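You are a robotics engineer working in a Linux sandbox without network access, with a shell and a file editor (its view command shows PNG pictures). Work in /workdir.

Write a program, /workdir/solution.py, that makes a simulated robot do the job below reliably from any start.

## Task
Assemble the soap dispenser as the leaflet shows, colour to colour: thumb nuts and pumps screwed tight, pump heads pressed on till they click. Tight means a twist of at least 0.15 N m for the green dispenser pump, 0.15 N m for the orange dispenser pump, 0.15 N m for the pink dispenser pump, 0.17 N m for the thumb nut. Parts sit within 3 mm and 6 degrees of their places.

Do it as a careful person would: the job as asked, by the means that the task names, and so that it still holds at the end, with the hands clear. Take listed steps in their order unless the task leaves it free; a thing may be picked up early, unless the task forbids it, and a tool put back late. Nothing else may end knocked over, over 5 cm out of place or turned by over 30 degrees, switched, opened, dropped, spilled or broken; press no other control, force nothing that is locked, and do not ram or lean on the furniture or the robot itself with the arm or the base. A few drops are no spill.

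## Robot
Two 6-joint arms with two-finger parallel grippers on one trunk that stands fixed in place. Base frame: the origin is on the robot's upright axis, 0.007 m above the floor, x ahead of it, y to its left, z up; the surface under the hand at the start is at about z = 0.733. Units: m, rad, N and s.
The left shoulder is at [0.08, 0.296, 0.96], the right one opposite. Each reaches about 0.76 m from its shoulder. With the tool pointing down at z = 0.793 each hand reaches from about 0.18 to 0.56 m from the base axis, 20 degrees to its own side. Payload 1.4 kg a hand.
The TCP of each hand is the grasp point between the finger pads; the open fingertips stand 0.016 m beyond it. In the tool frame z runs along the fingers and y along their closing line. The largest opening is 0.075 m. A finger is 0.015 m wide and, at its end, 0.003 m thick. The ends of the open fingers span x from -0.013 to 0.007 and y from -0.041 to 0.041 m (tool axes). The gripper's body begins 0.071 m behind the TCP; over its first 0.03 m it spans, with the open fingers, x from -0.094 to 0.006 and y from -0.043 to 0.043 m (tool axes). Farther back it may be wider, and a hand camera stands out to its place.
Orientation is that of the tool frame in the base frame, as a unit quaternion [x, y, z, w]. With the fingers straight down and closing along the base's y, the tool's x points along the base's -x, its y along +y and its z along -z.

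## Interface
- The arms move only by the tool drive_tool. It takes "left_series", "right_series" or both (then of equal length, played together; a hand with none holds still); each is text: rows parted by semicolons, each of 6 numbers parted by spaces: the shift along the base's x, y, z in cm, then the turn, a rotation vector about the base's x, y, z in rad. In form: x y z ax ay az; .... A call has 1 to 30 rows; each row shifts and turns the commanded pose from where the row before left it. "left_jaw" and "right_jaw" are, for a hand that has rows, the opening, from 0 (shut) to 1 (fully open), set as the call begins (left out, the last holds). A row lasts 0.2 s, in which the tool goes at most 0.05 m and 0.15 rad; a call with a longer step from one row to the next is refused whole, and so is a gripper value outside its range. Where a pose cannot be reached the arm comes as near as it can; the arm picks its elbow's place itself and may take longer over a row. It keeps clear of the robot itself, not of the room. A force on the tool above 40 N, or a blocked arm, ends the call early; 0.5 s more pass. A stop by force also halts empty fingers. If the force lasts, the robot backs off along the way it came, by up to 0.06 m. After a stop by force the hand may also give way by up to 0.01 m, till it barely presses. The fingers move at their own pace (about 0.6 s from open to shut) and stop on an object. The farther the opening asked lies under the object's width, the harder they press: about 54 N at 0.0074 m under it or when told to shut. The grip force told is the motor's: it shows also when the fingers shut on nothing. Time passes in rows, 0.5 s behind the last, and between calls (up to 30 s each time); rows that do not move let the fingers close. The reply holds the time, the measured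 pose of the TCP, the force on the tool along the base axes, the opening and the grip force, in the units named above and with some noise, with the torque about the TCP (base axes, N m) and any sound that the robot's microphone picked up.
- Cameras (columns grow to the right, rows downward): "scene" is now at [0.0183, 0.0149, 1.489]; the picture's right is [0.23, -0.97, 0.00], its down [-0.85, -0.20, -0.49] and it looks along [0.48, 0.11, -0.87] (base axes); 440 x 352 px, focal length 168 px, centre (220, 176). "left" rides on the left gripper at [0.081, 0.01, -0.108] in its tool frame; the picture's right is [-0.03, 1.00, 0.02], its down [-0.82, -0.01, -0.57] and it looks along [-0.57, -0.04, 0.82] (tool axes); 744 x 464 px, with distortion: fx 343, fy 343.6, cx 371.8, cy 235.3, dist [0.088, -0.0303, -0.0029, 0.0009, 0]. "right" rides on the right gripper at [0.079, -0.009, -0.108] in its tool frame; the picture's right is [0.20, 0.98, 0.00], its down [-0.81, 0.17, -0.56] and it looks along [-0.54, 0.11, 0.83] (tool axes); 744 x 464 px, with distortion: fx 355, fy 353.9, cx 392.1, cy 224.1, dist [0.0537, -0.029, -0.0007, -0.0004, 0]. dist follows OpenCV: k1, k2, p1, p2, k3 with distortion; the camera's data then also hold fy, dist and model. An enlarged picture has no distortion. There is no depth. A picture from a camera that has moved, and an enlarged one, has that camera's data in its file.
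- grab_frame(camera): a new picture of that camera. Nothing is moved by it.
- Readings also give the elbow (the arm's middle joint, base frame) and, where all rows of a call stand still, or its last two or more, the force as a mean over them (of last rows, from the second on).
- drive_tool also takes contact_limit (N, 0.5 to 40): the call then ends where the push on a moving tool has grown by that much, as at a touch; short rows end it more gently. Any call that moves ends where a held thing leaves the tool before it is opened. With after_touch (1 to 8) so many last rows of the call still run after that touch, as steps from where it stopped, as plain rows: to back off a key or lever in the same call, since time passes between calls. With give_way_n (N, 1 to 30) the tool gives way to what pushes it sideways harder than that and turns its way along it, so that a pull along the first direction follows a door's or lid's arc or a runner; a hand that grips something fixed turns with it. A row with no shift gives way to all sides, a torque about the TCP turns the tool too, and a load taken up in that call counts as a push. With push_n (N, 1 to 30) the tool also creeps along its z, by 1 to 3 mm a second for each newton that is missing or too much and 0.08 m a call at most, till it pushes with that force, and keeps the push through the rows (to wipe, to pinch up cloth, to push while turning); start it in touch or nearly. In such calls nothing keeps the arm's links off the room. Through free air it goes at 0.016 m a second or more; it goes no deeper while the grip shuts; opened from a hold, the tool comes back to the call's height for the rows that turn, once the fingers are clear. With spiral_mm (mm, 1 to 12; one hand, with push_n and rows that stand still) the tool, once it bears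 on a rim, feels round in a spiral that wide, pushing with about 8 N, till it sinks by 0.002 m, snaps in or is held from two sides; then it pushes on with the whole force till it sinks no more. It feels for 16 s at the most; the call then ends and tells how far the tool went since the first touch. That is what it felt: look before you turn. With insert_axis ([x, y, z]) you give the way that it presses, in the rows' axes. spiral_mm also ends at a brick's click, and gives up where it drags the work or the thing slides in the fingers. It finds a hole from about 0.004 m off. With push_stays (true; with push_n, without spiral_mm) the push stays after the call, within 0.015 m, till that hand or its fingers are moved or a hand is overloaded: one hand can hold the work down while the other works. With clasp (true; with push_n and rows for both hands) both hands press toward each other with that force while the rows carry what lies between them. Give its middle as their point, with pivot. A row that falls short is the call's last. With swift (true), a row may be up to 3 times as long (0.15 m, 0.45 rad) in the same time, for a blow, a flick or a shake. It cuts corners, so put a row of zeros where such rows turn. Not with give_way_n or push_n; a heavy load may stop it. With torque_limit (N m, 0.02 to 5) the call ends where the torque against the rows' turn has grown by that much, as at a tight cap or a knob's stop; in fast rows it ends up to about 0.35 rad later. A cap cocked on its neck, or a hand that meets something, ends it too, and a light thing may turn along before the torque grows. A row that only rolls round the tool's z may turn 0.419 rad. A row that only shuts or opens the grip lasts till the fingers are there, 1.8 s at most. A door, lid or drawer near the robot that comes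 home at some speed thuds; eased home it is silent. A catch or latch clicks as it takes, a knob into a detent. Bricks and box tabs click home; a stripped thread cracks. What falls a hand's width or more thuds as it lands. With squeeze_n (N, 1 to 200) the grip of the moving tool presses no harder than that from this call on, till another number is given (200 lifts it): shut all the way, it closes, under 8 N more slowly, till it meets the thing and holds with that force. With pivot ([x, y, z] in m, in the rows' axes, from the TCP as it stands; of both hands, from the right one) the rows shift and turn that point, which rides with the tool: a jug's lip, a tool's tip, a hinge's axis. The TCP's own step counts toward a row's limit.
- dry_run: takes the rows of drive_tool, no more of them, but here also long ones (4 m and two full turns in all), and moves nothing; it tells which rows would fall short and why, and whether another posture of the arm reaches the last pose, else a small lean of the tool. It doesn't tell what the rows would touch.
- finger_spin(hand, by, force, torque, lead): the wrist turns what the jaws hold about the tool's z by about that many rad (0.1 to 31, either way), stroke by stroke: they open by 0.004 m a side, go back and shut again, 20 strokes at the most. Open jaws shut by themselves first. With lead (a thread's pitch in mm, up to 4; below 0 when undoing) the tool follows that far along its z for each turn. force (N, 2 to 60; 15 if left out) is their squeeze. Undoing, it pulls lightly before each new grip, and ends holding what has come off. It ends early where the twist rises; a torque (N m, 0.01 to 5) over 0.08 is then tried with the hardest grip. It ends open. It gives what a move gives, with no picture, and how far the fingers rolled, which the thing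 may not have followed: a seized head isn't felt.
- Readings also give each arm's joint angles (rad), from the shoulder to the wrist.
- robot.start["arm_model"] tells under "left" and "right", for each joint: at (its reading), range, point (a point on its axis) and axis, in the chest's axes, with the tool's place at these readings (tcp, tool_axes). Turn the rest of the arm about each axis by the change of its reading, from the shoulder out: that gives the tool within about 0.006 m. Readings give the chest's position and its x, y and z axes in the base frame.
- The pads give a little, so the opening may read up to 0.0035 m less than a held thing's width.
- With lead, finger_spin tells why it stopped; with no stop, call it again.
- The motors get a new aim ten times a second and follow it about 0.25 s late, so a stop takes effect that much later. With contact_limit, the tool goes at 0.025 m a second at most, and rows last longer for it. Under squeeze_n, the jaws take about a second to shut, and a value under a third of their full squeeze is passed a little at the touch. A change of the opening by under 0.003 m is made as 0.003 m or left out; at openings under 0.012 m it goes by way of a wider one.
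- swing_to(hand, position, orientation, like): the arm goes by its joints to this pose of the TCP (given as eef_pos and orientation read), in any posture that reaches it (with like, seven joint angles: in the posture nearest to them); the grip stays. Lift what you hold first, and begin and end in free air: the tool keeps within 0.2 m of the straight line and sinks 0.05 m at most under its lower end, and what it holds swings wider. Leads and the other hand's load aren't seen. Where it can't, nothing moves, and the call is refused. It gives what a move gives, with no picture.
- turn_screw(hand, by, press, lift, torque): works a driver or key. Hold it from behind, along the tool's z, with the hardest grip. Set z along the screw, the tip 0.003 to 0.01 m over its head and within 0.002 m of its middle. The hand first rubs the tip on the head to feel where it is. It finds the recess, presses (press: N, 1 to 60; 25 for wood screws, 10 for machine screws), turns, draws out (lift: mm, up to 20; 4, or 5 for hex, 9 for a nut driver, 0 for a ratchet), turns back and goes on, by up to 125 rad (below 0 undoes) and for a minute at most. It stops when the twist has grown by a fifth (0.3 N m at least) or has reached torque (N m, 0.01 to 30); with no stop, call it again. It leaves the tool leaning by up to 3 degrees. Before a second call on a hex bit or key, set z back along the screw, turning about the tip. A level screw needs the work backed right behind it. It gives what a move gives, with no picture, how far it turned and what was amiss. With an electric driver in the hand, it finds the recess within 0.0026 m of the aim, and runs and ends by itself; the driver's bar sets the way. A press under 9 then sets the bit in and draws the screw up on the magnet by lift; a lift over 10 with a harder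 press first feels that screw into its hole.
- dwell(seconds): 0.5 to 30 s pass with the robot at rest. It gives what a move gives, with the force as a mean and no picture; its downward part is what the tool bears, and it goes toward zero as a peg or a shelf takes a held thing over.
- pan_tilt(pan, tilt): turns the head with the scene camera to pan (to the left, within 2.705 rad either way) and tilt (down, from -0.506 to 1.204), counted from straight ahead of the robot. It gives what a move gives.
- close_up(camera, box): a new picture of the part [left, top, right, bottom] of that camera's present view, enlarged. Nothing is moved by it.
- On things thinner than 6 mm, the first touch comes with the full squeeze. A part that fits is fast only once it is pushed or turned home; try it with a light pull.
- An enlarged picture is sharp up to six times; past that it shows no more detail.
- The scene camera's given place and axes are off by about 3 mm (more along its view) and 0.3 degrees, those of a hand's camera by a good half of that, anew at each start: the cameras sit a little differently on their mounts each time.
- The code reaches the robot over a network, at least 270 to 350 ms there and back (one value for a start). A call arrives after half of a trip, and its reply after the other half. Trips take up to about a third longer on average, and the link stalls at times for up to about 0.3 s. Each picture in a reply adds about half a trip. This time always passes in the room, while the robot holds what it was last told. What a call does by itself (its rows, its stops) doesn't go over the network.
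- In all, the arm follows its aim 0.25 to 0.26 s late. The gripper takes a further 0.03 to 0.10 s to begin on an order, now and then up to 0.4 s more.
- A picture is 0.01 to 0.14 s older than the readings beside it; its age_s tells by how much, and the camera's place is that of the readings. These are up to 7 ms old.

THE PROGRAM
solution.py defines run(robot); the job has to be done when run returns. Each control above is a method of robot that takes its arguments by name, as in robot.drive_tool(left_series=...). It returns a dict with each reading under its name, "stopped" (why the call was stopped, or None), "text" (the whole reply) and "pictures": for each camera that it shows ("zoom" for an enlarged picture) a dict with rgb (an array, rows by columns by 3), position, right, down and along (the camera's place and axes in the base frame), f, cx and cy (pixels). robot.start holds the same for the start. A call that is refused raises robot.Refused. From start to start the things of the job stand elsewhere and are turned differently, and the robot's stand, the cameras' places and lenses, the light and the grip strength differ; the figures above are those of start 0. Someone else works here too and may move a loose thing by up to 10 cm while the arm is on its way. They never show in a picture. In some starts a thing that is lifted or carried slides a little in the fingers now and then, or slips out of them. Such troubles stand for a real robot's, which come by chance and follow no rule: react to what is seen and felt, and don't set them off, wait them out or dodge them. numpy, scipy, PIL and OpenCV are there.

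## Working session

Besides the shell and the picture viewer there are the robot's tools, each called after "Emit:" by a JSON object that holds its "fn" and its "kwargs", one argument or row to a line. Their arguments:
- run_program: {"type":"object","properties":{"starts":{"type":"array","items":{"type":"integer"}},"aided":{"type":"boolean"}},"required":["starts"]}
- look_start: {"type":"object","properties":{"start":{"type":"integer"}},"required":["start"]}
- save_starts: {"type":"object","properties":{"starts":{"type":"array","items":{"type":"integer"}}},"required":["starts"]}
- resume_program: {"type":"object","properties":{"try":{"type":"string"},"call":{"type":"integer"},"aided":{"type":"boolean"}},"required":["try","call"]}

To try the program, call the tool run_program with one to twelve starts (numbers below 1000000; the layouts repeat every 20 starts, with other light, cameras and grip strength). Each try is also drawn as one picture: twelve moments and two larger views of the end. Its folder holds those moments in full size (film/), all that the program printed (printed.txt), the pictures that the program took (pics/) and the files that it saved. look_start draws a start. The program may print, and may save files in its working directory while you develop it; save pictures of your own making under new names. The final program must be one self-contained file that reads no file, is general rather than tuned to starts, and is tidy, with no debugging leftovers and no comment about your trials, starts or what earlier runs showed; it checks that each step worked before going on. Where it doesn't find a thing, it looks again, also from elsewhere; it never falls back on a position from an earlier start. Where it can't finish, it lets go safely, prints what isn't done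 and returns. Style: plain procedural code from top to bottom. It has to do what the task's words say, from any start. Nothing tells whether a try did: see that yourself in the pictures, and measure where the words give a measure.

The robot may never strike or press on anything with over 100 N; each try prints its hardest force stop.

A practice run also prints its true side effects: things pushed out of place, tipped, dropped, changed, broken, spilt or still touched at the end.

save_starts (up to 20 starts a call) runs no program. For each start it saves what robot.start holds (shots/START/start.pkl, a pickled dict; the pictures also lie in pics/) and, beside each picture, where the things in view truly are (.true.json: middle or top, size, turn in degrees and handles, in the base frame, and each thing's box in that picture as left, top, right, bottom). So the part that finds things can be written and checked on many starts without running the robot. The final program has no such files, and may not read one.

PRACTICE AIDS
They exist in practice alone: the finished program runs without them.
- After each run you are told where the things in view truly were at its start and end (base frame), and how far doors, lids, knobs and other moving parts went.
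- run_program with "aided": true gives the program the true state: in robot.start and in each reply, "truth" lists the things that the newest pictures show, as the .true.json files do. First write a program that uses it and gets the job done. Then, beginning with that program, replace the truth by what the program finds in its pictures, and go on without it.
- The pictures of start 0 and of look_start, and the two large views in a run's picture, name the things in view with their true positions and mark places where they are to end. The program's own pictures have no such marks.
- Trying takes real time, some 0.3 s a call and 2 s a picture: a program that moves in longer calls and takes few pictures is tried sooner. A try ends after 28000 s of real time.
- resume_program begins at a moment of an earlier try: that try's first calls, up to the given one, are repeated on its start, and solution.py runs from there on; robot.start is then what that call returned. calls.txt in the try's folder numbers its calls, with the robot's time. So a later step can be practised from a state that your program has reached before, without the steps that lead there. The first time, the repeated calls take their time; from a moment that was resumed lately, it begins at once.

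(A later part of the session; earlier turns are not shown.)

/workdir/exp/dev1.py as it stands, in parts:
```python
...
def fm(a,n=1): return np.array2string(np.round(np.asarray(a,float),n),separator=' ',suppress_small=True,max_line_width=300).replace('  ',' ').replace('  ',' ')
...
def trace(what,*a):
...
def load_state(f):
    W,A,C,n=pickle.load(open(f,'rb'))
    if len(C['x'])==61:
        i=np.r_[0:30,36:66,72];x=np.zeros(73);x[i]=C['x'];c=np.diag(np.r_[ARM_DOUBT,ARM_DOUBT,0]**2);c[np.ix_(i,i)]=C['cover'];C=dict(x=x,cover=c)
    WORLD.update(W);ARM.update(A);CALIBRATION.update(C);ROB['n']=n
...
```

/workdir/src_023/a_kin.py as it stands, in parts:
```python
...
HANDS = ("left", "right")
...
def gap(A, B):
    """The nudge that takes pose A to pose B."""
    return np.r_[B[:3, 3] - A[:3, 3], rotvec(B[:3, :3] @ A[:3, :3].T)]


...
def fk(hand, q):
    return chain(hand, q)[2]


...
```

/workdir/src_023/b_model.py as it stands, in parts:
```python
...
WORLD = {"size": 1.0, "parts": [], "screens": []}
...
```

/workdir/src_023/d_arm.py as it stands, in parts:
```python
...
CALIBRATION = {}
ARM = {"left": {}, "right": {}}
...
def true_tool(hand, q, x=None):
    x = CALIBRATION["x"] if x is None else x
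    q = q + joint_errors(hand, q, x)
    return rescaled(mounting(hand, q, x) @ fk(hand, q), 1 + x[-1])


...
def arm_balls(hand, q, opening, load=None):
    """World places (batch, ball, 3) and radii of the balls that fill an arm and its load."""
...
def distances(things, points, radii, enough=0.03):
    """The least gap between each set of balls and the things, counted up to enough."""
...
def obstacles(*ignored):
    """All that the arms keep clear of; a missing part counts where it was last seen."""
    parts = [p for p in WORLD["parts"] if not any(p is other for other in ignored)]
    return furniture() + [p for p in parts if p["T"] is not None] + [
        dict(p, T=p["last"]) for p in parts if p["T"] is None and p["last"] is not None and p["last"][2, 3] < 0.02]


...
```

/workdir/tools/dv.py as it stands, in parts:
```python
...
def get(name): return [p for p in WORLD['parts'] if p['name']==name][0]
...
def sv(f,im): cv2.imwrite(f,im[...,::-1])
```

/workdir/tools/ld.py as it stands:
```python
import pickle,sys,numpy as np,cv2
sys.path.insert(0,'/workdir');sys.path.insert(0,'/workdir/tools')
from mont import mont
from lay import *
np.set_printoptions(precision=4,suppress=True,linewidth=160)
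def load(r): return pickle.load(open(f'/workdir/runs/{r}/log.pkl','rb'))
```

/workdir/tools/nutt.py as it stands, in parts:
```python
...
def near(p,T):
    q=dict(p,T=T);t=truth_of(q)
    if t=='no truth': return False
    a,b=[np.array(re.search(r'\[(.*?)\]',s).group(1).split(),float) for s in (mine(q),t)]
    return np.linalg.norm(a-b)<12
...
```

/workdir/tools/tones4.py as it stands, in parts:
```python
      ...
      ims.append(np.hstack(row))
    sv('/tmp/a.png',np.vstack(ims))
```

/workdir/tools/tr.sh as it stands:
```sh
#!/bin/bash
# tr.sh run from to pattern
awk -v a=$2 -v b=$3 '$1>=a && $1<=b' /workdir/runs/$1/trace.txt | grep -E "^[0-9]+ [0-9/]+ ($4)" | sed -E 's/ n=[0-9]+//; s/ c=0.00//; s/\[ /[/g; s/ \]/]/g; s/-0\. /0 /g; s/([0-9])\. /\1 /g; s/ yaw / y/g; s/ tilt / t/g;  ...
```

```bash
cd /workdir/tools && cat > near.py <<'EOF'
# near.py run partname t0 t1 : least gap of arm balls to a part (as at calibration) along the logged moves
import sys
from dv import *
run=sys.argv[1];load_state('/workdir/runs/%s/state_cal.pkl'%run)
L=pickle.load(open('/workdir/runs/%s/log.pkl'%run,'rb'));P=get(sys.argv[2]);last={}
for h,aim,q,w,c in L:
    if float(sys.argv[3])<c<float(sys.argv[4]) and h in last:
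        Q=np.linspace(last[h],q,12);pts,r=arm_balls(h,Q,.045)
        d=distances([P],pts.reshape(-1,1,3),np.tile(r,12)[:,None],.06).reshape(12,-1)
        if d.min()<.03: print(h,'%.0f'%c,'gap %.1f ball %d/%d'%(d.min()*1e3,d.min(0).argmin(),len(r)),'end %.1f'%(d[-1].min()*1e3),'F',fm(w[:3],0))
    last[h]=q
EOF
grep -E "^(89|100|110) " ../runs/023_start409/trace.txt | cut -c1-20 | uniq | head -20 | awk '{print $1,$2}' | sort -u -k1,1; python3 near.py 023_start409 'orange bottle' 0 330; ls ../runs/023_start409/film | head -20
```

```text
100 283/543
110 295/578
89 226/451
left 143 gap 29.4 ball 79/97 end 29.4 F [-2. 1. 2.]
left 144 gap 29.4 ball 79/97 end 31.0 F [-4. 1. -1.]
left 147 gap 25.7 ball 79/97 end 25.7 F [-3. 2. 1.]
left 148 gap 24.7 ball 79/97 end 24.7 F [-6. 1. 2.]
left 149 gap 21.0 ball 79/97 end 21.0 F [-8. 3. 2.]
left 151 gap 21.0 ball 79/97 end 21.2 F [-2. 2. 1.]
left 152 gap 21.2 ball 79/97 end 22.1 F [-7. 2. 1.]
left 155 gap 7.9 ball 79/97 end 7.9 F [2. 0. 0.]
left 156 gap 7.9 ball 79/97 end 8.7 F [0. 0. 0.]
left 158 gap 8.7 ball 79/97 end 31.4 F [ 3. -0. -1.]
left 200 gap 17.9 ball 75/97 end 17.9 F [-3. 1. 2.]
left 204 gap 11.2 ball 85/97 end 11.2 F [ 2. -1. -1.]
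left 207 gap 1.0 ball 83/97 end 1.0 F [ 3. -0. -0.]
left 208 gap -0.8 ball 83/97 end -0.8 F [-8. 2. 2.]
left 210 gap -0.8 ball 83/97 end -0.7 F [-0. 0. 1.]
left 212 gap -0.7 ball 83/97 end 12.7 F [ 0. -0. -2.]
left 215 gap 12.2 ball 75/97 end 12.2 F [ 3. -2. -0.]
left 216 gap 12.0 ball 75/97 end 12.0 F [-3. 2. 0.]
left 218 gap 11.9 ball 31/97 end 11.9 F [ 6. -3. -1.]
left 219 gap 11.9 ball 31/97 end 20.7 F [ 4. -1. -0.]
left 226 gap 20.7 ball 31/97 end 60.0 F [2. 1. 2.]
left 282 gap 21.5 ball 75/97 end 21.5 F [-0. -1. 0.]
left 283 gap 21.5 ball 75/97 end 21.7 F [-3. 2. 0.]
left 287 gap 8.9 ball 75/97 end 8.9 F [-5. 2. 1.]
left 290 gap 2.1 ball 75/97 end 2.2 F [-4. 2. 1.]
left 291 gap 0.1 ball 75/97 end 0.1 F [ 4. -2. -0.]
left 292 gap 0.1 ball 75/97 end 1.0 F [-3. 1. 1.]
left 293 gap 1.0 ball 75/97 end 1.2 F [ 2. -0. 0.]
left 295 gap 0.3 ball 75/97 end 7.2 F [-2. 0. -2.]
left 299 gap 7.2 ball 75/97 end 60.0 F [ 4. -2. -0.]
left 328 gap 27.4 ball 0/97 end 60.0 F [ 3. -5. -1.]
00_0s.png
01_59s.png
02_129s.png
03_226s.png
04_352s.png
05_495s.png
06_690s.png
07_950s.png
08_1230s.png
09_1517s.png
10_1771s.png
11_2045s.png
```

```bash
cd /workdir && cat src/e_plan.py
```

```text
# ---------------------------------------------------------------- choosing grasps

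HEADINGS = np.arange(24) * np.pi / 12
ALL_ROUND, LENGTHWISE, CROSSWISE = slice(None), slice(0, None, 12), slice(6, None, 12)
# Where a part can be gripped: width, x, lowest and highest z (mm), the headings that fit, and a handicap.
GRIP_ZONES = {"bottle": [(20.1, 0, 82, 99, ALL_ROUND, 0), (38.6, 0, 52, 74, LENGTHWISE, 0.6), (46, 0, 52, 74, CROSSWISE, 0.6),
                         (38.6, 0, 16, 38, LENGTHWISE, 0.9), (46, 0, 16, 38, CROSSWISE, 0.9)],
              "bar": [(34, x, -0.5, 8.4, LENGTHWISE, abs(x) / 50) for x in (-101, -36, -31, 31, 36, 101)],
              "nut": [(23.8, 0, 0.5, 13, ALL_ROUND, 0)],
              "pump": [(30, 0, 0.5, 14.5, ALL_ROUND, 0), (8, 0, 23, 33, ALL_ROUND, 2.5)],
              "head": [(22, 0, 0.5, 18.5, ALL_ROUND, 0), (22, 0, 0.5, 10, ALL_ROUND, 0.2)]}
TILT_THAT_RIGHTS_ITSELF = {"nut": 0.55, "head": 0.36}
RISES = {"bottle": 0.034, "bar": 0.032, "nut": 0.022, "pump": 0.066, "head": 0.024}
JAW_ROOM, LIFT, REGRASP = 0.016, 0.035, 2.5
GRASPS = {}


def blade_depth(points):
    """How far points in the tool frame lie inside a finger's outline, seen along the closing line."""
    x, z = points[..., 0], points[..., 2]
    return np.minimum(np.minimum(0.0065 - x, 0.016 - z), 0.74 * (x + 0.004) + 0.67 * (0.016 - z))


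def grasp_poses(x, z, heading, slant, lean, across, along):
    """Tool poses in a part's frame that have the place (x, 0, z) at (across, 0, along) between the pads; lengths in mm."""
    x, z, heading, slant, lean, across, along = np.broadcast_arrays(x, z, heading, slant, lean, across, along)
    G = np.tile(np.eye(4), (len(x), 1, 1))
    G[:, :3, :3] = Rotation.from_euler("ZXY", np.c_[heading, slant, np.pi - lean]).as_matrix()
    G[:, :3, 3] = kit(np.c_[x, 0 * x, z]) - (G[:, :3, 0] * across[:, None] + G[:, :3, 2] * along[:, None]) / 1000
    return G


def grasp_fit(part, zone, G):
    """The length (mm) over which the pads touch the zone, and the rest of the part's gaps to the fingers and the palm."""
    width, x, low, high = zone[:4]
    line, points = ((p - G[:, None, :3, 3]) @ G[:, :3, :3] for p in (kit(np.linspace([x, 0, low], [x, 0, high], 20)), part["outline"]))
    snag = np.where(np.abs(points[..., 1]) > kit(width / 2 + 0.5), blade_depth(points), -1).max(1)
    return np.clip(blade_depth(line) / 0.004, 0, 1).mean(1) * (high - low), -snag, points[..., 2].min(1) + 0.047


def grasp_table(part):
    """Tool poses in the part's frame by (style, heading), with each one's cost and each style's width."""
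    if part["kind"] not in GRASPS:
        poses, costs, widths = [], [], []
        for zone in GRIP_ZONES[part["kind"]]:
            width, x, low, high, headings, handicap = zone
            for lean, across, along in itertools.product(np.radians(range(-180, 180, 10)), (-7, -3, 1, 5), (1, 5, 8, 11)):
                G = grasp_poses(x, (low + high) / 2, HEADINGS, 0, lean, across, along)
                touch, *gaps = grasp_fit(part, zone, G[headings])
                gap_left = np.min(gaps, 0)
                if touch[0] > 4 and gap_left.max() > 0.0015:
                    cost = np.full(24, np.inf)
                    cost[headings] = np.where(gap_left > 0.0015, 2 * np.maximum(1 - gap_left / 0.004, 0), np.inf)
                    poses.append(G)
                    costs.append(cost + handicap + (6 / touch[0]) ** 2)
                    widths.append(kit(width))
        GRASPS[part["kind"]] = np.array(poses), np.array(costs, np.float32), np.array(widths)
    return GRASPS[part["kind"]]


def hovering(T):
    return shifted(T @ pose([0, 0, -0.032]), 0.02 * UP)


def reach_costs(hand, T, opening, lift, things):
    """How awkward it is to bring the open hand to each pose and lift it from there; infinite where it can't be done."""
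    room, clear = np.full(len(T), 0.3), np.full(len(T), 0.005)
    at = np.flatnonzero((T[:, 2, 2] < -0.15) & (np.abs(T[:, 2, 1]) < 0.4))
    for poses, jaw, leeway in ((T, opening, 0), (shifted(T, lift * UP), opening - JAW_ROOM, 0.02), (hovering(T), opening, 0.02)):
        q, more = solve(hand, poses[at])
        room[at] = np.minimum(room[at], more + leeway)
        q, at = q[room[at] > 0.02], at[room[at] > 0.02]
        points, radii = arm_balls(hand, q, jaw)
        gaps = distances(things, points, radii + 0.002 * (radii > 0.0069), 0.005)
        clear[at] = np.min([clear[at], gaps, trunk_room(hand, q)], 0)
        at = at[clear[at] > 0.0008]
    cost = np.full(len(T), np.inf, np.float32)
    cost[at] = (2 * (1 - room / 0.3) ** 2 + 2.5 * (1 - clear / 0.005) ** 2 + 0.6 * (1 + T[:, 2, 2]) + 6 * T[:, 2, 1] ** 2)[at]
    return cost


def view_blocked(eyes, place, part):
    """How much (0 to 1) things other than the part stand between camera places and a place."""
    sight = np.linspace(place, eyes, 20, axis=1)[:, 2:]
    return np.clip(1 - distances(obstacles(part), sight, 0.0, 0.01) / 0.01, 0, 1)


def rights_itself(part):
    return part["kind"] in TILT_THAT_RIGHTS_ITSELF and part["T"][2, 2] < 0.9


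def set_down(part, P, G):
    """Tool poses that lay the part at P with grasps G, tilting it a little where that spares the hand a steep lean."""
    T = P @ G
    lean = np.arctan2(-T[:, 2, 0], -T[:, 2, 2])
    most = TILT_THAT_RIGHTS_ITSELF.get(part["kind"], 0) * (1 if abs(P[2, 2]) > 0.5 else 0.6)
    R = Rotation.from_rotvec(T[:, :3, 1] * np.clip(lean - np.clip(lean, -0.35, 0.65), -most, most)[:, None]).as_matrix()
    outline = part["outline"] @ P[:3, :3].T
    T[:, :3, 3] -= P[:3, 3]
    T[:, :3] = R @ T[:, :3]
    return shifted(T, P[:3, 3] + UP * (outline[:, 2].min() - (R[:, 2] @ outline.T).min(1))[:, None])


def placement_costs(part, P, lift, laying=False):
    """Reach costs by (hand, style, heading) with the part at P."""
    G, own, widths = grasp_table(part)
    costs, things = np.full((2,) + own.shape, np.inf, np.float32), obstacles(part)
    for width in np.unique(widths):
        chosen = (widths == width)[:, None] & (np.isfinite(own) | (abs(P[2, 2]) > 0.99)) & ((P @ G)[..., 2, 2] < 0.1)
        if chosen.any():
            T = set_down(part, P, G[chosen]) if laying else P @ G[chosen]
            for h, hand in enumerate(HANDS):
                costs[h][chosen] = reach_costs(hand, T, width + JAW_ROOM, lift, things)
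    return costs


def free_spots(part, poses):
    """A few places on the board, spread over the reach of both arms, with room for the part in each of the poses."""
    grid = kit([[x, y, 0] for x in range(-255, 180, 12) for y in range(-175, 70, 12)])
    raised = [dict(t, shape=t["shape"][apply(t["T"], t["shape"][:, 2:5])[:, 2] > -0.006]) for t in obstacles(part)]
    balls = part_balls(part)
    points = np.concatenate([apply(P, balls[:, :3]) for P in poses])
    clear = distances(raised, grid[:, None] + points, np.tile(balls[:, 3], len(poses)))
    spots = []
    for wish in kit([[-215, -110], [-215, 20], [-150, -150], [-35, -115], [35, -125], [145, -150]]):
        best = np.argmax(np.where(clear > 0.007, 2.5 * clear - np.linalg.norm(grid[:, :2] - wish, axis=1), -9))
        if clear[best] > 0.007 and all(np.linalg.norm(grid[best] - s) > 0.03 for s in spots):
            spots.append(grid[best])
    return spots


def lift_from(part, P):
    """How far a part has to rise to come free."""
    return float(kit(44)) + 0.012 if part["kind"] == "pump" and P[2, 2] > 0.8 else LIFT


def stopovers(part):
    """Poses at which the part can be set down for another grasp, with the costs of putting and of taking it."""
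    places = []
    for P in [P for P in resting_poses(part) if P[2, 2] > part["T"][2, 2] - 0.6 and part["kind"] != "bar"]:
        turned = [spin(a) @ P for a in HEADINGS[::2]]
        for poses in [turned] if P[2, 2] > 0.99 else [[Q] for Q in turned]:
            places += [shifted(poses[0], spot) for spot in free_spots(part, poses)]
    if part["kind"] == "pump":
        taken = [middle_of(p) for p in bodies()[1:] if p is not part]
        places += [P for P in rack_seats() if np.linalg.norm(taken - P[:3, 3], axis=1).min() > 0.035]
    if part["kind"] == "bar":
        places += [pose(kit([0, -95, 11.7])) @ spin(a) for a in (0, np.pi)]
    found = []
    for P in places:
        take = placement_costs(part, P, lift_from(part, P))
        put = placement_costs(part, P, LIFT, True) if rights_itself(part) else take
        for turn in range(24 if P[2, 2] > 0.99 and part["kind"] != "bar" else 1):
            found.append((P @ spin(HEADINGS[turn]), np.roll(put, -turn, -1), np.roll(take, -turn, -1)))
    return found


def taking_costs(part):
    """The costs, by (hand, style, heading), of taking the part from where it lies."""
    G, own, _ = grasp_table(part)
    first = placement_costs(part, part["T"], lift_from(part, part["T"])) + own
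    for costs, hand in zip(first, HANDS):
        able = np.isfinite(costs)
        costs[able] += 3 * view_blocked((hovering(part["T"] @ G[able]) @ ARM[hand]["mount"])[:, :3, 3], middle_of(part), part)
    return first


def breed(hand, limits, poses_of, fitness, seed):
    """The fittest numbers within limits, among those whose tool poses a hand can about reach, and their fitness."""
    rng, (low, high) = np.random.default_rng(seed), np.array(limits).T
    genes = low + (high - low) * rng.random((30000, len(low)))
    for generation in range(14):
        T = poses_of(genes)
        genes = genes[np.argsort(-np.minimum(np.minimum(solve(hand, T)[1], -0.3 - T[:, 2, 2]), -0.1), kind="stable")[:1200]]
        values = fitness(genes, poses_of(genes))
        best = genes[np.argsort(-values)[:25]]
        changes = rng.normal(size=(500, len(low))) * np.minimum(0.2 * (high - low), 0.15) * 0.82 ** generation
        genes = np.r_[best, np.clip(np.repeat(best, 20, 0) + changes, low, high)]
    return best[:1], values.max()


def room_to_slide(part, places):
    """How far a small part stays from other things, and from the edge of its top, along each row of places."""
    feet = places[:, -1:] * [1, 1, 0] + UP * (apply(part["T"], part["outline"])[:, 2].min() - 0.008)
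    return np.minimum(distances(obstacles(part), places + 0.008 * UP, 0.01), -distances(furniture(), feet, 0.0) - 0.004)


def stretch_for(part, hand, zone, seed, roam=0.0):
    """Breed a grasp that just reaches an awkward part, maybe closing aslant, if it were shifted by up to roam.

    Returns its least gap, its pose, its pose once the pads have set the part straight, and the shift."""
    things, along_bar = obstacles(part if roam else None), 0.03 * (part["kind"] == "bar")
    width, x, low, high, headings, _ = zone

    def grasps(genes, aslant=1):
        z, heading, slant, lean, across, along, offset = genes.T[:7]
        if headings != ALL_ROUND:
            heading = HEADINGS[headings][0] - np.pi * (np.cos(heading - HEADINGS[headings][0]) < 0)
        return grasp_poses(x + 1000 * offset, 1000 * z, heading, slant * aslant, lean, 1000 * across, 1000 * along)

    def least_gap(genes, T):
        touch, gap_left, _ = grasp_fit(part, zone, grasps(genes, 0))
        way, slant = unit(UP + genes[:, 7:8] * (-T[:, :3, 2] - UP)), np.abs(genes[:, 2])
        gaps = [leeway(hand, shifted(T, way * reach), kit(width) + 0.009, things) for reach in (0, 0.012, 0.025, 0.04)]
        gaps += [(touch - 3.5 - slant * width / 6) / 500, gap_left, 0.004 - 0.01 * slant]
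        if roam:
            gaps.append(room_to_slide(part, middle_of(part) + np.linspace(genes[:, 8:], 0, 4, False, axis=1)))
        return np.min(gaps, 0) - 0.08 * np.linalg.norm(genes[:, 8:], axis=1)

    limits = [(low / 1000 + 0.0035, high / 1000 - 0.002), (-4, 4), (-0.4, 0.4), (-4, 4), (-0.008, 0.005), (0, 0.012),
              (-along_bar, along_bar), (0, 1), (-roam, roam), (-roam, roam), (0, 0)]
    best, gap_left = breed(hand, limits, lambda genes: shifted(part["T"] @ grasps(genes), genes[:, 8:]), least_gap, seed)
    return gap_left, grasps(best)[0], grasps(best, 0)[0], best[0, 8:]


def swept(part, T, opening, steps):
    """The places through which a small round part goes as the fingers move from poses T by level steps."""
    finger = FINGER_BALLS + [0, opening / 2, 0, 0]
    balls = np.r_[finger, finger * [1, -1, 1, 1]]
    points = balls[:, :3] @ T[:, :3, :3].transpose(0, 2, 1) + T[:, None, :3, 3]
    over = np.maximum(points[..., 2] - middle_of(part)[2] - 0.004, 0)
    reach = np.where(over < balls[:, 3], np.sqrt(np.abs(balls[:, 3] ** 2 - over ** 2)) + part["shape"][0, 5], 0)
    places = [np.tile(middle_of(part), (len(T), 1))]
    for share in np.linspace(0, 1, 20):
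        away = (places[-1] - share * steps)[:, None] * [1, 1, 0] - points * [1, 1, 0]
        depth = np.maximum(reach - np.linalg.norm(away, axis=2), 0)
        places.append(places[-1] + unit(away[np.arange(len(T)), depth.argmax(1)]) * depth.max(1)[:, None])
    return np.stack(places, 1)


def sweep_for(part, hand, opening, wish, seed):
    """Breed a stroke with which a fingertip shifts a small part as wished.

    Returns its least gap, lessened by its miss, the tool's first pose and its step."""
    middle, step = middle_of(part), wish + 0.004 * unit(wish)
    behind = middle - unit(wish) * (part["shape"][0, 5] + 0.006)

    def poses_of(genes):
        T = np.tile(np.eye(4), (len(genes), 1, 1))
        T[:, :3, :3] = Rotation.from_euler("ZYZ", genes[:, :3]).as_matrix()
        lower_tip = 0.014 * T[:, :3, 2] - T[:, :3, 1] * np.sign(T[:, 2:3, 1]) * opening / 2
        return shifted(T, behind + genes[:, 3:6] - lower_tip)

    def least_gap(genes, T):
        steps = step + genes[:, 6:]
        places = swept(part, T, opening, steps)
        gaps = [leeway(hand, shifted(T, height * UP), opening, obstacles()) for height in (0, 0.012, 0.024)]
        gaps += [leeway(hand, shifted(T, share * steps), opening, obstacles(part)) for share in (0.33, 0.67, 1)]
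        miss = np.linalg.norm(places[:, -1] - middle - wish, axis=1) / np.linalg.norm(wish)
        return np.min(gaps + [room_to_slide(part, places[:, 10:])], 0) - 0.01 * np.maximum(miss - 0.2, 0)

    limits = [(-4, 4), (1.8, 3.1), (-2, 2)] + [(-0.016, 0.016)] * 2 + [(-0.005, 0.001)] + [(-0.012, 0.012)] * 2 + [(0, 0)]
    best, gap_left = breed(hand, limits, poses_of, least_gap, seed)
    return gap_left, poses_of(best)[0], step + best[0, 6:]


def plan_sweep(part, whim):
    """The first pose, step, hand and opening of a stroke that brings a cornered nut or head within grasp; or None."""
    if part["kind"] not in ("nut", "head") or np.isfinite(taking_costs(part)).any():
        return None
    zone, seed = GRIP_ZONES[part["kind"]][0], int(10 * whim)
    now = max(stretch_for(part, hand, zone, seed)[0] for hand in HANDS)
    if now > 0.0012:
        return None
    wishes = [stretch_for(part, hand, zone, seed, 0.04) for hand in HANDS]
    strokes = [(*sweep_for(part, hand, opening, wish + 0.003 * unit(wish), seed), hand, opening) for then, _, _, wish in wishes
               if then > max(now, -0.003) and np.linalg.norm(wish) > 0.003 for hand in HANDS for opening in (0.002, FULL_OPENING)]
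    trace("sweeps", now * 1000, *[fm(np.r_[w[0], w[3][:2]] * 1000) for w in wishes], *["%s %.3f %.1f" % (*s[3:], s[0] * 1000) for s in strokes])
    best = max(strokes, key=lambda stroke: stroke[0], default=[-1])
    return best[1:] if best[0] > max(min(now, 0) - 0.001, -0.004) else None


def whims(whim, shape):
    """Random extra costs, which make a repeated attempt take another grasp."""
    return whim * np.random.default_rng(int(whim * 1e3)).random(shape, np.float32)


def plan_move(part, first, direct):
    """The next hand, grasp, width and place on the cheapest way to one of the seats, and whether it is a seat."""
    if not np.isfinite(first).any():
        return None
    G, own, widths = grasp_table(part)
    places, onward, rise = [], [], RISES[part["kind"]]
    for seat in seats_of(part):
        put = placement_costs(part, seat, rise)
        for turn in range(0, 24, {"nut": 1, "pump": 1, "head": 24}.get(part["kind"], 12)):
            places.append(seat @ spin(HEADINGS[turn]))
            onward.append(placement_costs(part, places[-1], rise) if part["kind"] == "bar" else np.roll(put, -turn, -1))
    count, best = len(places), np.min(onward, 0)
    if not direct or (first + best).min() > min(first.min() + best.min() + REGRASP + 1.5, 99):
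        between, at_once = stopovers(part), best
        for _ in range(4):
            left = [REGRASP + (take + own + best).min() for _, _, take in between]
            best = functools.reduce(np.minimum, (put + rest for (_, put, _), rest in zip(between, left)), at_once)
        places += [stop[0] for stop in between]
        onward = [put + (0 if direct else np.inf) for put in onward] + [put + rest for (_, put, _), rest in zip(between, left)]
        best = functools.reduce(np.minimum, onward)
    choice = np.unravel_index((first + best).argmin(), best.shape)
    trace("plan", part["name"], first[choice], own[choice[1:]], best[choice])
    if not np.isfinite((first + best)[choice]):
        return None
    target = int(np.argmin([c[choice] for c in onward]))
    return HANDS[choice[0]], G[choice[1:]], widths[choice[1]], places[target], target < count


def plan_stopover(part, hand, held, width):
    """Where to set down a part that is held by a grasp which isn't in the table; or None."""
    table, own = grasp_table(part), np.full(24, np.inf, np.float32)
    own[:24 if part["kind"] in ("nut", "pump") else 1] = 9
    style = [spin(a) @ held for a in HEADINGS], own, width
    GRASPS[part["kind"]] = [np.concatenate([old, [new]]) for old, new in zip(table, style)]
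    first = np.full((2, len(table[2]) + 1, 24), np.inf, np.float32)
    first[HANDS.index(hand), -1] = own
    move = plan_move(part, first, False)
    GRASPS[part["kind"]] = table
    return None if move is None else move[3] @ move[1] @ inv(held)


def choose_move(part, whim, direct):
    first = taking_costs(part)
    move = plan_move(part, first + whims(whim, first.shape[1:]) + np.repeat(whims(whim, (2, 1, 8)), 3, 2), direct)
    if move is not None:
        return move
    stretches = [(*stretch_for(part, hand, zone, int(10 * whim)), hand, zone) for hand in HANDS for zone in GRIP_ZONES[part["kind"]]]
    for gap_left, grasp, held, _, hand, zone in sorted(stretches, key=lambda s: 0.0007 * s[5][-1] - s[0])[:4]:
        trace("stretch", hand, zone[:4], gap_left * 1000, np.degrees(gap(grasp, held)[3:]))
        place = plan_stopover(part, hand, held, kit(zone[0])) if gap_left > -0.002 else None
        if place is not None:
            return hand, grasp, kit(zone[0]), place, False
    raise RuntimeError("no hand gets at it")


def plan_strokes(part, seat, rise, whim):
    """The hand, grasp, first heading and sweep that turn a part on its thread with the longest sure strokes."""
    G, own, widths = grasp_table(part)
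    costs = placement_costs(part, pose(seat[:3, 3]), rise) + np.where(widths == widths[0], own[:, 0], np.inf)[:, None]
    costs += whims(whim, (2, len(own), 1)) + whims(whim, (2, 1, 1))
    best, worst = (np.inf,), costs
    for steps in range(1, 15):
        worst = np.maximum(worst, np.roll(costs, steps, -1))
        h, style, start = np.unravel_index(worst.argmin(), worst.shape)
        best = min(best, (worst.min() - 2.5 * np.log(steps), h, style, start, steps))
    if np.isfinite(best[0]):
        return HANDS[best[1]], G[best[2], best[3]], widths[0], HEADINGS[best[4]]
    return None
```

```bash
cd /workdir/tools && cat cv.py; ./tr.sh 023_start419 0 9999 'do |TROUBLE|SAID' 120;  ./tr.sh 023_start418 0 9999 'TROUBLE|SAID' 150; ./tr.sh 023_start405 0 9999 'TROUBLE|SAID' 150
```

```text
# cv.py out run:n,n,n ... : crops of kept confirm/held views round the part
import sys
from dv import *
def part_of(w,W,V):
    name=w.split(' ',1)[1] if w.split()[0] in('confirm','held','hunt') else w
    P=[p for p in W['parts'] if p['name']==name and p['T'] is not None]
    if not P: return None
    v=V[-1];mid=np.array(v['rgb'].shape[1::-1])/2
    return min(P,key=lambda p:np.linalg.norm(project(v,middle_of(p))[0]-mid))
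if __name__=='__main__':
    ims=[]
    for a in sys.argv[2:]:
        run,ns=a.split(':');ns=[int(x) for x in ns.split(',')]
        for w,V,W in kept(run,lambda w,n:n in ns):
            WORLD.update(W);p=part_of(w,W,V)
            for v in V:
                im=draw(v,bodies(),[index_of(p)] if p else [0],1)
                im=cv2.resize(im,(496,309),interpolation=cv2.INTER_AREA);cv2.putText(im,'%s %d %s'%(run[4:],W['n'],w),(4,14),0,.45,(255,255,0));ims.append(im)
    while len(ims)%4: ims.append(ims[0]*0)
    sv(sys.argv[1],np.vstack([np.hstack(ims[i:i+4]) for i in range(0,len(ims),4)]))
42 do pink bottle left False lean 120 [28.2 -137 21.9] y105 t90.0
72 do pink bottle right True lean -50 [62.8 0 50.8] y180 t0.0
109 do orange bottle left True lean 0 [0 0 50.8] y180 t0.0
127 SAID right hand out of reach, approached as far as the arm can: row 14 (row 14: the arm would meet the other arm; sh
201 do green bottle left True lean 0 [-62.8 0 50.8] y0 t0.0
289 do bar left True lean 20 [0 0 83.5] y0 t0.0
323 do nut left True lean -40 [-114.2 0 96.2] y-120 t0.0
341 TROUBLE nut the hand doesn't get round it
357 do nut left True lean -40 [-114.2 0 96.2] y-120 t0.0
466 SAID stopped in row 8 (left hand): the torque grew by the amount asked; the commanded pose is now the measured one
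475 SAID stopped in row 14 (left hand): the torque grew by the amount asked; the commanded pose is now the measured one
484 SAID stopped in row 3 (left hand): the torque grew by the amount asked; the commanded pose is now the measured one
492 SAID stopped in row 9 (left hand): the torque grew by the amount asked; the commanded pose is now the measured one
505 do nut right True lean -30 [114.2 0 96.2] y180 t0.0
616 SAID stopped in row 8 (right hand): the torque grew by the amount asked; the commanded pose is now the measured one
624 SAID stopped in row 6 (right hand): the torque grew by the amount asked; the commanded pose is now the measured one
633 SAID stopped in row 3 (right hand): the torque grew by the amount asked; the commanded pose is now the measured one
641 do orange pump right True lean 30 [0 0 83.5] y-75 t0.0
652 TROUBLE orange pump the fingers didn't close on it as they should
664 do orange pump right True lean 30 [0 0 83.5] y-75 t0.0
674 TROUBLE orange pump the fingers didn't close on it as they should
686 do pink pump right True lean 30 [62.8 0 83.5] y-75 t0.0
766 SAID stopped in row 4 (right hand): the torque grew by the amount asked; the commanded pose is now the measured one
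772 SAID stopped in row 3 (right hand): the torque grew by the amount asked; the commanded pose is now the measured one
780 SAID stopped in row 3 (right hand): the torque grew by the amount asked; the commanded pose is now the measured one
788 do green pump right True lean 30 [-62.8 0 83.5] y75 t0.0
862 SAID stopped in row 11 (left hand): the torque grew by the amount asked; the commanded pose is now the measured one
869 SAID stopped in row 3 (left hand): the torque grew by the amount asked; the commanded pose is now the measured one
879 SAID stopped in row 6 (left hand): the torque grew by the amount asked; the commanded pose is now the measured one
887 do orange pump right True lean 40 [0 0 83.5] y-75 t0.0
898 TROUBLE orange pump the fingers didn't close on it as they should
910 do orange pump right True lean 30 [0 0 83.5] y75 t0.0
993 SAID stopped in row 2 (left hand): the torque grew by the amount asked; the commanded pose is now the measured one
1001 SAID stopped in row 3 (left hand): the torque grew by the amount asked; the commanded pose is now the measured one
1007 SAID stopped in row 3 (left hand): the torque grew by the amount asked; the commanded pose is now the measured one
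1021 do green head left True lean 0 [-62.8 -8.1 119.4] y0 t0.0
1059 SAID heard: snap
1070 do orange head right True lean 30 [0 -8.1 119.4] y0 t0.0
1115 SAID heard: snap
1120 do pink head left True lean -20 [62.8 -8.1 119.4] y0 t0.0
1156 SAID heard: snap
342 SAID stopped in row 9 (left hand): the torque grew by the amount asked; the commanded pose is now the measured one
350 SAID stopped in row 3 (left hand): the torque grew by the amount asked; the commanded pose is now the measured one
360 SAID stopped in row 14 (left hand): the torque grew by the amount asked; the commanded pose is now the measured one
368 SAID stopped in row 3 (left hand): the torque grew by the amount asked; the commanded pose is now the measured one
375 SAID stopped in row 12 (left hand): the torque grew by the amount asked; the commanded pose is now the measured one
386 SAID stopped in row 3 (left hand): the torque grew by the amount asked; the commanded pose is now the measured one
394 SAID stopped in row 13 (left hand): the torque grew by the amount asked; the commanded pose is now the measured one
401 SAID stopped in row 3 (left hand): the torque grew by the amount asked; the commanded pose is now the measured one
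408 SAID stopped in row 3 (left hand): the torque grew by the amount asked; the commanded pose is now the measured one
626 SAID stopped in row 8 (right hand): the torque grew by the amount asked; the commanded pose is now the measured one
634 SAID stopped in row 3 (right hand): the torque grew by the amount asked; the commanded pose is now the measured one
648 SAID stopped in row 2 (right hand): the torque grew by the amount asked; the commanded pose is now the measured one
657 SAID stopped in row 3 (right hand): the torque grew by the amount asked; the commanded pose is now the measured one
666 SAID stopped in row 3 (right hand): the torque grew by the amount asked; the commanded pose is now the measured one
771 SAID stopped in row 6 (right hand): the torque grew by the amount asked; the commanded pose is now the measured one
778 SAID stopped in row 6 (right hand): the torque grew by the amount asked; the commanded pose is now the measured one
786 SAID stopped in row 3 (right hand): the torque grew by the amount asked; the commanded pose is now the measured one
886 SAID stopped in row 7 (right hand): the torque grew by the amount asked; the commanded pose is now the measured one
894 SAID stopped in row 3 (right hand): the torque grew by the amount asked; the commanded pose is now the measured one
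902 SAID stopped in row 10 (right hand): the torque grew by the amount asked; the commanded pose is now the measured one
916 TROUBLE green pump it isn't where it was expected
1013 SAID stopped in row 9 (right hand): the torque grew by the amount asked; the commanded pose is now the measured one
1020 SAID stopped in row 3 (right hand): the torque grew by the amount asked; the commanded pose is now the measured one
1027 SAID stopped in row 3 (right hand): the torque grew by the amount asked; the commanded pose is now the measured one
1084 SAID right hand out of reach, approached as far as the arm can: row 20 (row 20: the arm would meet the other arm; short by 0.005 m and 0.017 rad)
1105 SAID heard: snap
1151 SAID heard: snap | stopped in row 2 (right hand): the force on the tool passed its limit at 40 N (the readings are from after the stop); the comm
1234 SAID heard: snap
310 SAID stopped in row 6 (left hand): the torque grew by the amount asked; the commanded pose is now the measured one
320 SAID stopped in row 9 (left hand): the torque grew by the amount asked; the commanded pose is now the measured one
326 SAID stopped in row 10 (left hand): the torque grew by the amount asked; the commanded pose is now the measured one
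334 SAID stopped in row 5 (left hand): the torque grew by the amount asked; the commanded pose is now the measured one
368 TROUBLE nut it has slid too far in the fingers
444 SAID right hand out of reach, approached as far as the arm can: row 1 (row 1: the arm can't take that pose from this posture; short by 0.0 m and 0
454 SAID right hand out of reach, approached as far as the arm can: row 1 (row 1: the arm can't take that pose from this posture; short by 0.0 m and 0
464 SAID right hand out of reach, approached as far as the arm can: row 1 (row 1: the arm can't take that pose from this posture; short by 0.0 m and 0
474 SAID right hand out of reach, approached as far as the arm can: row 1 (row 1: the arm can't take that pose from this posture; short by 0.0 m and 0
484 SAID right hand out of reach, approached as far as the arm can: row 1 (row 1: the arm can't take that pose from this posture; short by 0.0 m and 0
494 SAID right hand out of reach, approached as far as the arm can: row 1 (row 1: the arm can't take that pose from this posture; short by 0.0 m and 0
504 SAID right hand out of reach, approached as far as the arm can: row 1 (row 1: the arm can't take that pose from this posture; short by 0.0 m and 0
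530 SAID right hand out of reach, approached as far as the arm can: row 1 (row 1: the arm can't take that pose from this posture; short by 0.0 m and 0
544 SAID right hand out of reach, approached as far as the arm can: row 1 (row 1: the arm can't take that pose from this posture; short by 0.0 m and 0
550 SAID right hand out of reach, approached as far as the arm can: row 1 (row 1: the arm can't take that pose from this posture; short by 0.0 m and 0
555 SAID stopped in row 3 (right hand): the torque grew by the amount asked; the commanded pose is now the measured one
561 SAID stopped in row 3 (right hand): the torque grew by the amount asked; the commanded pose is now the measured one
572 SAID stopped in row 3 (right hand): the torque grew by the amount asked; the commanded pose is now the measured one
650 SAID stopped in row 13 (left hand): the torque grew by the amount asked; the commanded pose is now the measured one
657 SAID stopped in row 4 (left hand): the torque grew by the amount asked; the commanded pose is now the measured one
665 SAID stopped in row 3 (left hand): the torque grew by the amount asked; the commanded pose is now the measured one
748 SAID stopped in row 10 (left hand): the torque grew by the amount asked; the commanded pose is now the measured one
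758 SAID stopped in row 4 (left hand): the torque grew by the amount asked; the commanded pose is now the measured one
766 SAID stopped in row 3 (left hand): the torque grew by the amount asked; the commanded pose is now the measured one
857 SAID stopped in row 11 (left hand): the torque grew by the amount asked; the commanded pose is now the measured one
864 SAID stopped in row 3 (left hand): the torque grew by the amount asked; the commanded pose is now the measured one
870 SAID stopped in row 3 (left hand): the torque grew by the amount asked; the commanded pose is now the measured one
917 SAID heard: snap
964 SAID heard: snap
1043 SAID heard: snap
```

```bash
cd /workdir/tools && sed -i 's#| sed -E#| grep -v "torque grew" | sed -E#' tr.sh; ./tr.sh 023_start419 641 922 'grip|seen orange' 150 | awk '$1<680||$1>887' | head -14; echo; ./tr.sh 023_start419 323 375 'seen|settle|grip' 150; echo; ./tr.sh 023_start418 905 917 'seen' 150;  echo; ./tr.sh 023_start405 340 372 'held|over|grip|do ' 150; ./tr.sh 023_start405 425 575 'stroke' 150|cut -c1-110 | tail -8
```

```text
646 seen orange pump f=0.77 s=0.32 c=0.75 [-0.6 -0.1 0.4][0 0 0.] at [209.2 24 46.9] y-0 t0.0 TRUE [208.6 23.4 46.9] y-58 t0
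649 seen orange pump f=0.76 s=0.31 c=0.66 [0.1 0.1 0.4][0 0 0.] at [209.3 24.2 47.2] y0 t0.0 TRUE [208.6 23.4 46.9] y-58 t0
652 grip 37.7 28.55
668 seen orange pump f=0.78 s=0.33 c=0.74 [-0.5 0 0.4][0 0 0.] at [209.3 24.1 46.9] y-0 t0.0 TRUE [208.6 23.4 46.9] y-58 t0
671 seen orange pump f=0.76 s=0.27 c=0.65 [0.2 -0.1 0.3][0 0 0.] at [209.5 24 47.2] y0 t0.0 TRUE [208.6 23.4 46.9] y-58 t0
674 grip 37.7 28.55
892 seen orange pump f=0.73 s=0.29 c=0.73 [-0.5 0.3 0.4][0 0 0.] at [209.3 24.4 46.9] y-0 t0.0 TRUE [208.6 23.4 46.9] y-58 t0
895 seen orange pump f=0.76 s=0.29 c=0.62 [0.1 -0.3 0.2][0 0 -0.] at [209.4 24.2 47.2] y-0 t0.0 TRUE [208.6 23.4 46.9] y-58 t0
898 grip 37.7 28.55
914 seen orange pump f=0.78 s=0.34 c=0.75 [-0.4 0.5 0.4][0 0 -0.] at [209.3 24.5 46.9] y-0 t0.0 TRUE [208.6 23.4 46.9] y-58 t0
917 seen orange pump f=0.76 s=0.34 c=0.69 [0.2 -0.5 0.4][0 0 -0.] at [209.6 24 47.3] y-0 t0.0 TRUE [208.6 23.4 46.9] y-58 t0
922 grip 26.8 28.55

323 seen bar f=0.93 s=0.57 c=-0.07 [0.9 0.9 -0.1][-0.1 0 0.1] at [0.9 0.9 83.4] y0 t0.1 TRUE [1.4 0 82.9] y-180 t0
329 seen nut f=0.57 s=0.18 c=0.68 [-0.1 -0.1 0.][0 0 0.] at [78 -177.3 8.8] y0 t0.0 TRUE [78.6 -177.2 7.] y55 t0
332 seen nut f=0.50 s=0.19 c=0.62 [-0.1 0.1 -0.][0 0 0.] at [77.9 -177.3 8.8] y0 t0.0 TRUE [78.6 -177.2 7.] y55 t0
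341 settle left 7 4.96
363 seen nut f=0.42 s=0.17 c=0.70 [-0.1 -0.2 -0.][0 0 0.] at [79.8 -178.2 8.7] y0 t0.0 TRUE [80.1 -178.6 7.] y50 t0
366 seen nut f=0.50 s=0.18 c=0.64 [0.1 0 -0.][0 0 -0.] at [80 -178.2 8.6] y0 t0.0 TRUE [80.1 -178.6 7.] y50 t0
373 settle left 6 1.46
374 grip 21.3 22.65

910 seen orange pump f=0.74 s=0.35 c=0.14 [0.2 -0.1 -0.2][0 0.1 0.] at [0.1 -0.5 79.6] y0 t0.1 TRUE [1.4 0.2 79.3] y93 t0
916 seen green pump f=0.11 s=0.04 c=-0.61 [3.7 2.6 0.1][0 0 0.] at [182.3 -126.4 44.6] y0 t0.0 TRUE [175.7 -124.9 13.7] y-90 t90

347 do nut left True lean 30 [118.6 0 99.9] y90 t0.0
358 grip 22.3 23.52
361 held nut f=0.59 s=0.24 [0 0.3 -0.][-0.4 0.3 0.2] at [52.8 -213.9 33.6] y-0 t40.1 TRUE [53.5 -213.1 31.7] y-172 t41
361 held nut f=0.65 s=0.25 [-0.4 0.2 0.6][-0.4 0.4 0.2] at [52.7 -214.2 32.8] y-0 t40.2 TRUE [53.5 -213.1 31.7] y-172 t41
368 held nut f=0.74 s=0.27 [-0.4 -0.1 0.8][0 0.8 -0.] at [119.4 0.7 123.6] y90 t0.7 TRUE [118.6 0.6 122.8] y-79 t0
368 held nut f=0.73 s=0.27 [-0.4 -0.2 0.8][0 0.8 -0.] at [119.4 0.7 123.6] y90 t0.7 TRUE [118.6 0.6 122.8] y-79 t0
368 over 0.37 -2.13
529 stroke 0 104.8 2095.66 [1.3 -1.1 0.4][-0.1 0.1 0.1] [-0.7 -0.8 -0.8][0.1 0.3 0.1] Mz 0.08 TRUE [117.9 -0.2
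535 stroke 0 104.73 2200.39 [0.5 0.3 1.][0 0.1 0.] [0 -0.1 -1.][-0.1 0.2 0.] Mz 0.07 TRUE [117.9 -0.2 100.] y-
539 stroke 0 105.06 2305.45 [1.1 -0.4 1.1][0.1 0.1 0.1] [-0.4 -0.7 -0.5][0.1 0.2 0.1] Mz 0.06 TRUE [117.9 -0.2
543 stroke 0 104.9 2410.35 [0.9 -1 1.2][0.2 0.1 0.1] [-1.2 -1 -0.6][-0.1 -0.1 0.1] Mz 0.11 TRUE [117.9 -0.2 99
549 stroke 0 105.28 2515.63 [0.4 -0.7 0.4][0 0 -0.] [-0.6 -0.7 -0.9][-0.3 0.3 -0.] Mz 0.08 TRUE [117.9 -0.2 99
557 stroke 1 31.24 2546.87 [0.5 -0.1 1.1][0.2 0.1 0.1] [0.6 1.1 0.8][1.2 -0.3 0.1] Mz 0.02 TRUE [117.9 -0.2 99
563 stroke 2 4.15 2551.02 [0.1 0.4 0.3][0 0 0.1] [-0.3 0.8 0.5][1.1 0.4 0.1] Mz -0.03 TRUE [117.9 -0.2 99.] y-
574 stroke 3 2.52 2553.55 [-0.1 -0.1 -1.2][-0.1 -0.4 -0.] [0.4 -0.3 -2.][0 -0.4 -0.] Mz -0.01 TRUE [117.9 -0.2
```

```bash
cd /workdir/tools && ./tr.sh 023_start418 0 935 'recognised green pump' 170; python3 - <<'EOF'
from dv import *
run='023_start419';import os
print([f for f in os.listdir('/workdir/runs/'+run) if 'bar' in f])
load_state('/workdir/runs/%s/state_fit_bar0.pkl'%run)
L=pickle.load(open('/workdir/runs/%s/log.pkl'%run,'rb'))
import subprocess
t=[float(l.split()[1].split('/')[0]) for l in open('/workdir/runs/%s/trace.txt'%run) if l.split()[0] in('332','341')]
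for h,aim,q,w,c in L:
    if min(t)-1<c<max(t)+1:
        T=true_tool(h,q);pts,r=arm_balls(h,q[None],.039);d=distances(obstacles(),pts.reshape(-1,1,3),r[:,None])
        print(h,c,fm(T[:3,3]*1e3),fm(T[:3,2],2),'aim',fm((true_tool(h,aim)-T)[:3,3]*1e3),'F',fm(WORLD['base'][:3,:3]@w[:3],0),'gap %.1f %d'%(d.min()*1e3,d.argmin()),fm(q,2))
EOF
```

```text
11 recognised green pump (12) 1.32 0.69 [178.5 -129 44.4] y0 t0.0 | 0.78 0.53 [163.3 -136.6 62.5] y117 t90.0 TRUE [181 -127.7 45.] y-19 t4
925 recognised green pump (3) 1.29 0.87 [174.2 -126.2 13.6] y-90 t90.0 | 0.80 0.58 [152 -125.1 13.6] y83 t90.0 TRUE [175.7 -124.9 13.7] y-90 t90
929 recognised green pump (6) 1.18 0.71 [174.4 -125.9 13.5] y-90 t90.0 | 0.62 0.46 [151.3 -126.7 13.5] y93 t90.0 TRUE [175.7 -124.9 13.7] y-90 t90
929 recognised green pump (1) 1.20 0.73 [174.4 -125.9 13.4] y-90 t90.4 TRUE [175.7 -124.9 13.7] y-90 t90
['state_fit_bar0.pkl']
left 551.2 [ 76. -192.4 41.1] [ 0.32 0.56 -0.77] aim [-6.8 7.5 -8.7] F [-0. -1. 0.] gap 14.2 32 [-1.27 1.18 -0.61 0.95 0.7 1.63]
left 554.5 [ 81.8 -180.1 23.9] [ 0.32 0.56 -0.77] aim [ -6.7 6.7 -10.1] F [-2. 2. 1.] gap 3.5 36 [-1.25 1.21 -0.59 0.89 0.69 1.67]
left 555.6 [ 82.6 -181. 25.2] [ 0.32 0.56 -0.77] aim [-5.3 5.1 -3.4] F [-5. 4. 2.] gap 2.3 36 [-1.25 1.22 -0.62 0.91 0.69 1.67]
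left 556.7 [ 74.7 -176.8 16.2] [ 0.3 0.57 -0.77] aim [-5.3 4.7 -4.3] F [-6. 4. 2.] gap 0.5 0 [-1.25 1.22 -0.58 0.9 0.7 1.66]
left 557.9 [ 88.9 -183.2 29. ] [ 0.34 0.55 -0.76] aim [-4.2 3.7 -1.4] F [ 3. -2. -0.] gap -0.3 36 [-1.25 1.23 -0.64 0.9 0.7 1.66]
left 559.0 [ 82.8 -180.2 28.7] [ 0.31 0.56 -0.76] aim [-5. 3.9 -0.7] F [ 3. -3. -1.] gap 3.7 36 [-1.25 1.22 -0.64 0.93 0.7 1.66]
left 560.0 [ 72.1 -175.2 17.2] [ 0.28 0.58 -0.77] aim [-8.2 5.9 -6.9] F [ 3. -2. 2.] gap 1.2 0 [-1.25 1.22 -0.59 0.93 0.7 1.66]
left 561.1 [ 84. -181.2 27.1] [ 0.32 0.56 -0.77] aim [-1.1 2.1 -0. ] F [ 1. -1. -1.] gap 1.3 36 [-1.25 1.22 -0.63 0.91 0.69 1.66]
left 562.3 [ 85.4 -181.9 26.3] [ 0.33 0.56 -0.77] aim [-3.2 3.8 -2.7] F [-4. 2. 0.] gap -0.6 36 [-1.25 1.23 -0.63 0.9 0.69 1.66]
left 563.4 [ 72.9 -175.8 20.9] [ 0.28 0.58 -0.77] aim [-7.2 5.6 -6. ] F [-5. 2. 1.] gap 2.3 4 [-1.25 1.23 -0.61 0.95 0.7 1.66]
```

```bash
cd /workdir/tools && python3 - <<'EOF'
from dv import *
run='023_start419'
load_state('/workdir/runs/%s/state_fit_bar0.pkl'%run)
L=pickle.load(open('/workdir/runs/%s/log.pkl'%run,'rb'))
print('bias',fm(ARM['left']['bias']*1e3),fm(CALIBRATION['x'][12:15]*1e3),fm(CALIBRATION['x'][30:33]*1e3))
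q0=None
for h,aim,q,w,c in L:
    if 550<c<564:
        q0=q if q0 is None else q0
        print(c,'aim',fm((aim-q0)*1e3,0),'q',fm((q-q0)*1e3,0),'fk',fm((fk(h,q)-fk(h,q0))[:3,3]*1e3),'true',fm(WORLD['base'][:3,:3].T@(true_tool(h,q)-true_tool(h,q0))[:3,3]*1e3))
import re,collections
for r in sorted(glob.glob('/workdir/runs/02[23]_*/trace.txt')):
    S=np.array([[float(x) for x in l.split()[4:6]] for l in open(r) if ' settle ' in l])
    print(r[14:26],len(S),'mean tries %.1f'%S[:,0].mean(),'maxed',(S[:,0]==7).sum(),'worst',np.sort(S[:,1])[-4:])
EOF
```

```text
bias [ 2.9 -13.9 10.7 -5.9 -0.2 7.7] [-9.9 -1.3 -2. ] [0. 0. 0.]
551.2 aim [ 6. -24. 88. -58. 3. 22.] q [0. 0. 0. 0. 0. 0.] fk [0. 0. 0.] true [0. 0. 0.]
554.5 aim [ 35. 7. 99. -121. -12. 57.] q [ 27. 28. 16. -63. -3. 34.] fk [ 12.7 4.1 -17.5] true [ 12.9 4.4 -17.3]
555.6 aim [ 31. 7. 68. -89. -6. 45.] q [ 25. 37. -9. -42. -2. 30.] fk [ 12.6 2.9 -16.1] true [ 12.7 3.1 -15.9]
556.7 aim [ 31. 13. 97. -93. -6. 42.] q [ 26. 41. 24. -45. 0. 27.] fk [ 10. 11.4 -25.3] true [ 10.3 11.8 -25. ]
557.9 aim [ 31. 8. 43. -100. -6. 39.] q [ 26. 42. -31. -52. 1. 27.] fk [ 15.4 -3.1 -12.3] true [ 15.5 -2.9 -12.2]
559.0 aim [ 31. 0. 54. -66. -6. 38.] q [ 27. 41. -29. -16. 1. 23.] fk [ 13.3 3.4 -12.6] true [ 13.5 3.6 -12.4]
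560.0 aim [ 31. 18. 94. -60. -6. 35.] q [ 26. 41. 19. -21. 2. 25.] fk [ 9.4 14.4 -24.3] true [ 9.6 14.7 -23.9]
561.1 aim [ 31. 9. 38. -85. -10. 35.] q [ 26. 40. -22. -35. -2. 21.] fk [ 13.5 1.8 -14.2] true [ 13.6 2. -14.1]
562.3 aim [ 31. 17. 40. -91. -5. 33.] q [ 26. 42. -22. -45. -1. 21.] fk [ 13.9 0.3 -15. ] true [ 14. 0.5 -14.8]
563.4 aim [ 31. 18. 73. -38. -5. 33.] q [26. 43. -4. 5. -0. 21.] fk [ 9.5 13.4 -20.5] true [ 9.8 13.7 -20.2]
022_start303 91 mean tries 1.3 maxed 2 worst [2.45 2.55 2.75 2.99]
022_start304 108 mean tries 1.2 maxed 0 worst [2.44 2.45 2.45 2.58]
022_start306 25 mean tries 1.6 maxed 2 worst [1.88 2.05 2.07 2.1 ]
022_start308 84 mean tries 0.9 maxed 0 worst [2.09 2.1  2.23 2.37]
022_start309 24 mean tries 2.0 maxed 3 worst [ 1.68  1.89  2.05 12.99]
022_start310 88 mean tries 1.3 maxed 1 worst [2.44 2.46 2.47 2.8 ]
022_start315 87 mean tries 1.7 maxed 0 worst [2.45 2.57 2.66 2.97]
022_start317 96 mean tries 0.8 maxed 1 worst [2.15 2.17 2.17 2.65]
023_start401 83 mean tries 1.6 maxed 0 worst [2.38 2.41 2.51 2.73]
023_start402 70 mean tries 1.1 maxed 0 worst [1.97 1.98 2.05 2.16]
023_start405 89 mean tries 0.9 maxed 0 worst [2.13 2.14 2.14 2.24]
023_start406 94 mean tries 1.2 maxed 1 worst [2.31 2.42 2.53 2.67]
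023_start409 100 mean tries 1.1 maxed 0 worst [2.06 2.1  2.2  2.5 ]
023_start414 88 mean tries 1.3 maxed 1 worst [2.48 2.63 3.01 3.11]
023_start418 111 mean tries 1.7 maxed 0 worst [2.46 2.47 2.69 2.91]
023_start419 89 mean tries 1.8 maxed 2 worst [2.26 2.32 3.29 4.96]
```

```bash
cd /workdir/tools && cat > drift.py <<'EOF'
from dv import *
import sys
rows=[]
for run in sys.argv[1:]:
  load_state('/workdir/runs/%s/state_cal.pkl'%run)
  L=pickle.load(open('/workdir/runs/%s/log.pkl'%run,'rb'));row=[]
  for hand in HANDS:
    im=np.full((240,800,3),255,np.uint8);im[[60,180]]=0;im[[30,90,150,210]]=200;im[:,0]=0;im[0]=0
    S=[l for l in L if l[0]==hand]
    for i,(h,aim,q,w,c) in enumerate(S):
        g=gap(fk(h,q),fk(h,aim))
        for k,col in enumerate([(255,0,0),(0,160,0),(0,0,255)]):
            cv2.circle(im,(int(i*800/len(S)),int(np.clip(60-g[k]*3000,0,120))),1,col,-1)
            cv2.circle(im,(int(i*800/len(S)),int(np.clip(180-(aim-q)[k+1]*1000,120,239))),1,col,-1)
    cv2.putText(im,run+hand,(4,14),0,.45,(0,0,0));row.append(im)
  rows.append(np.hstack(row))
sv('/tmp/a.png',np.vstack(rows))
EOF
python3 drift.py 023_start419 023_start418 023_start401 023_start405
```

```text
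(no output)
```

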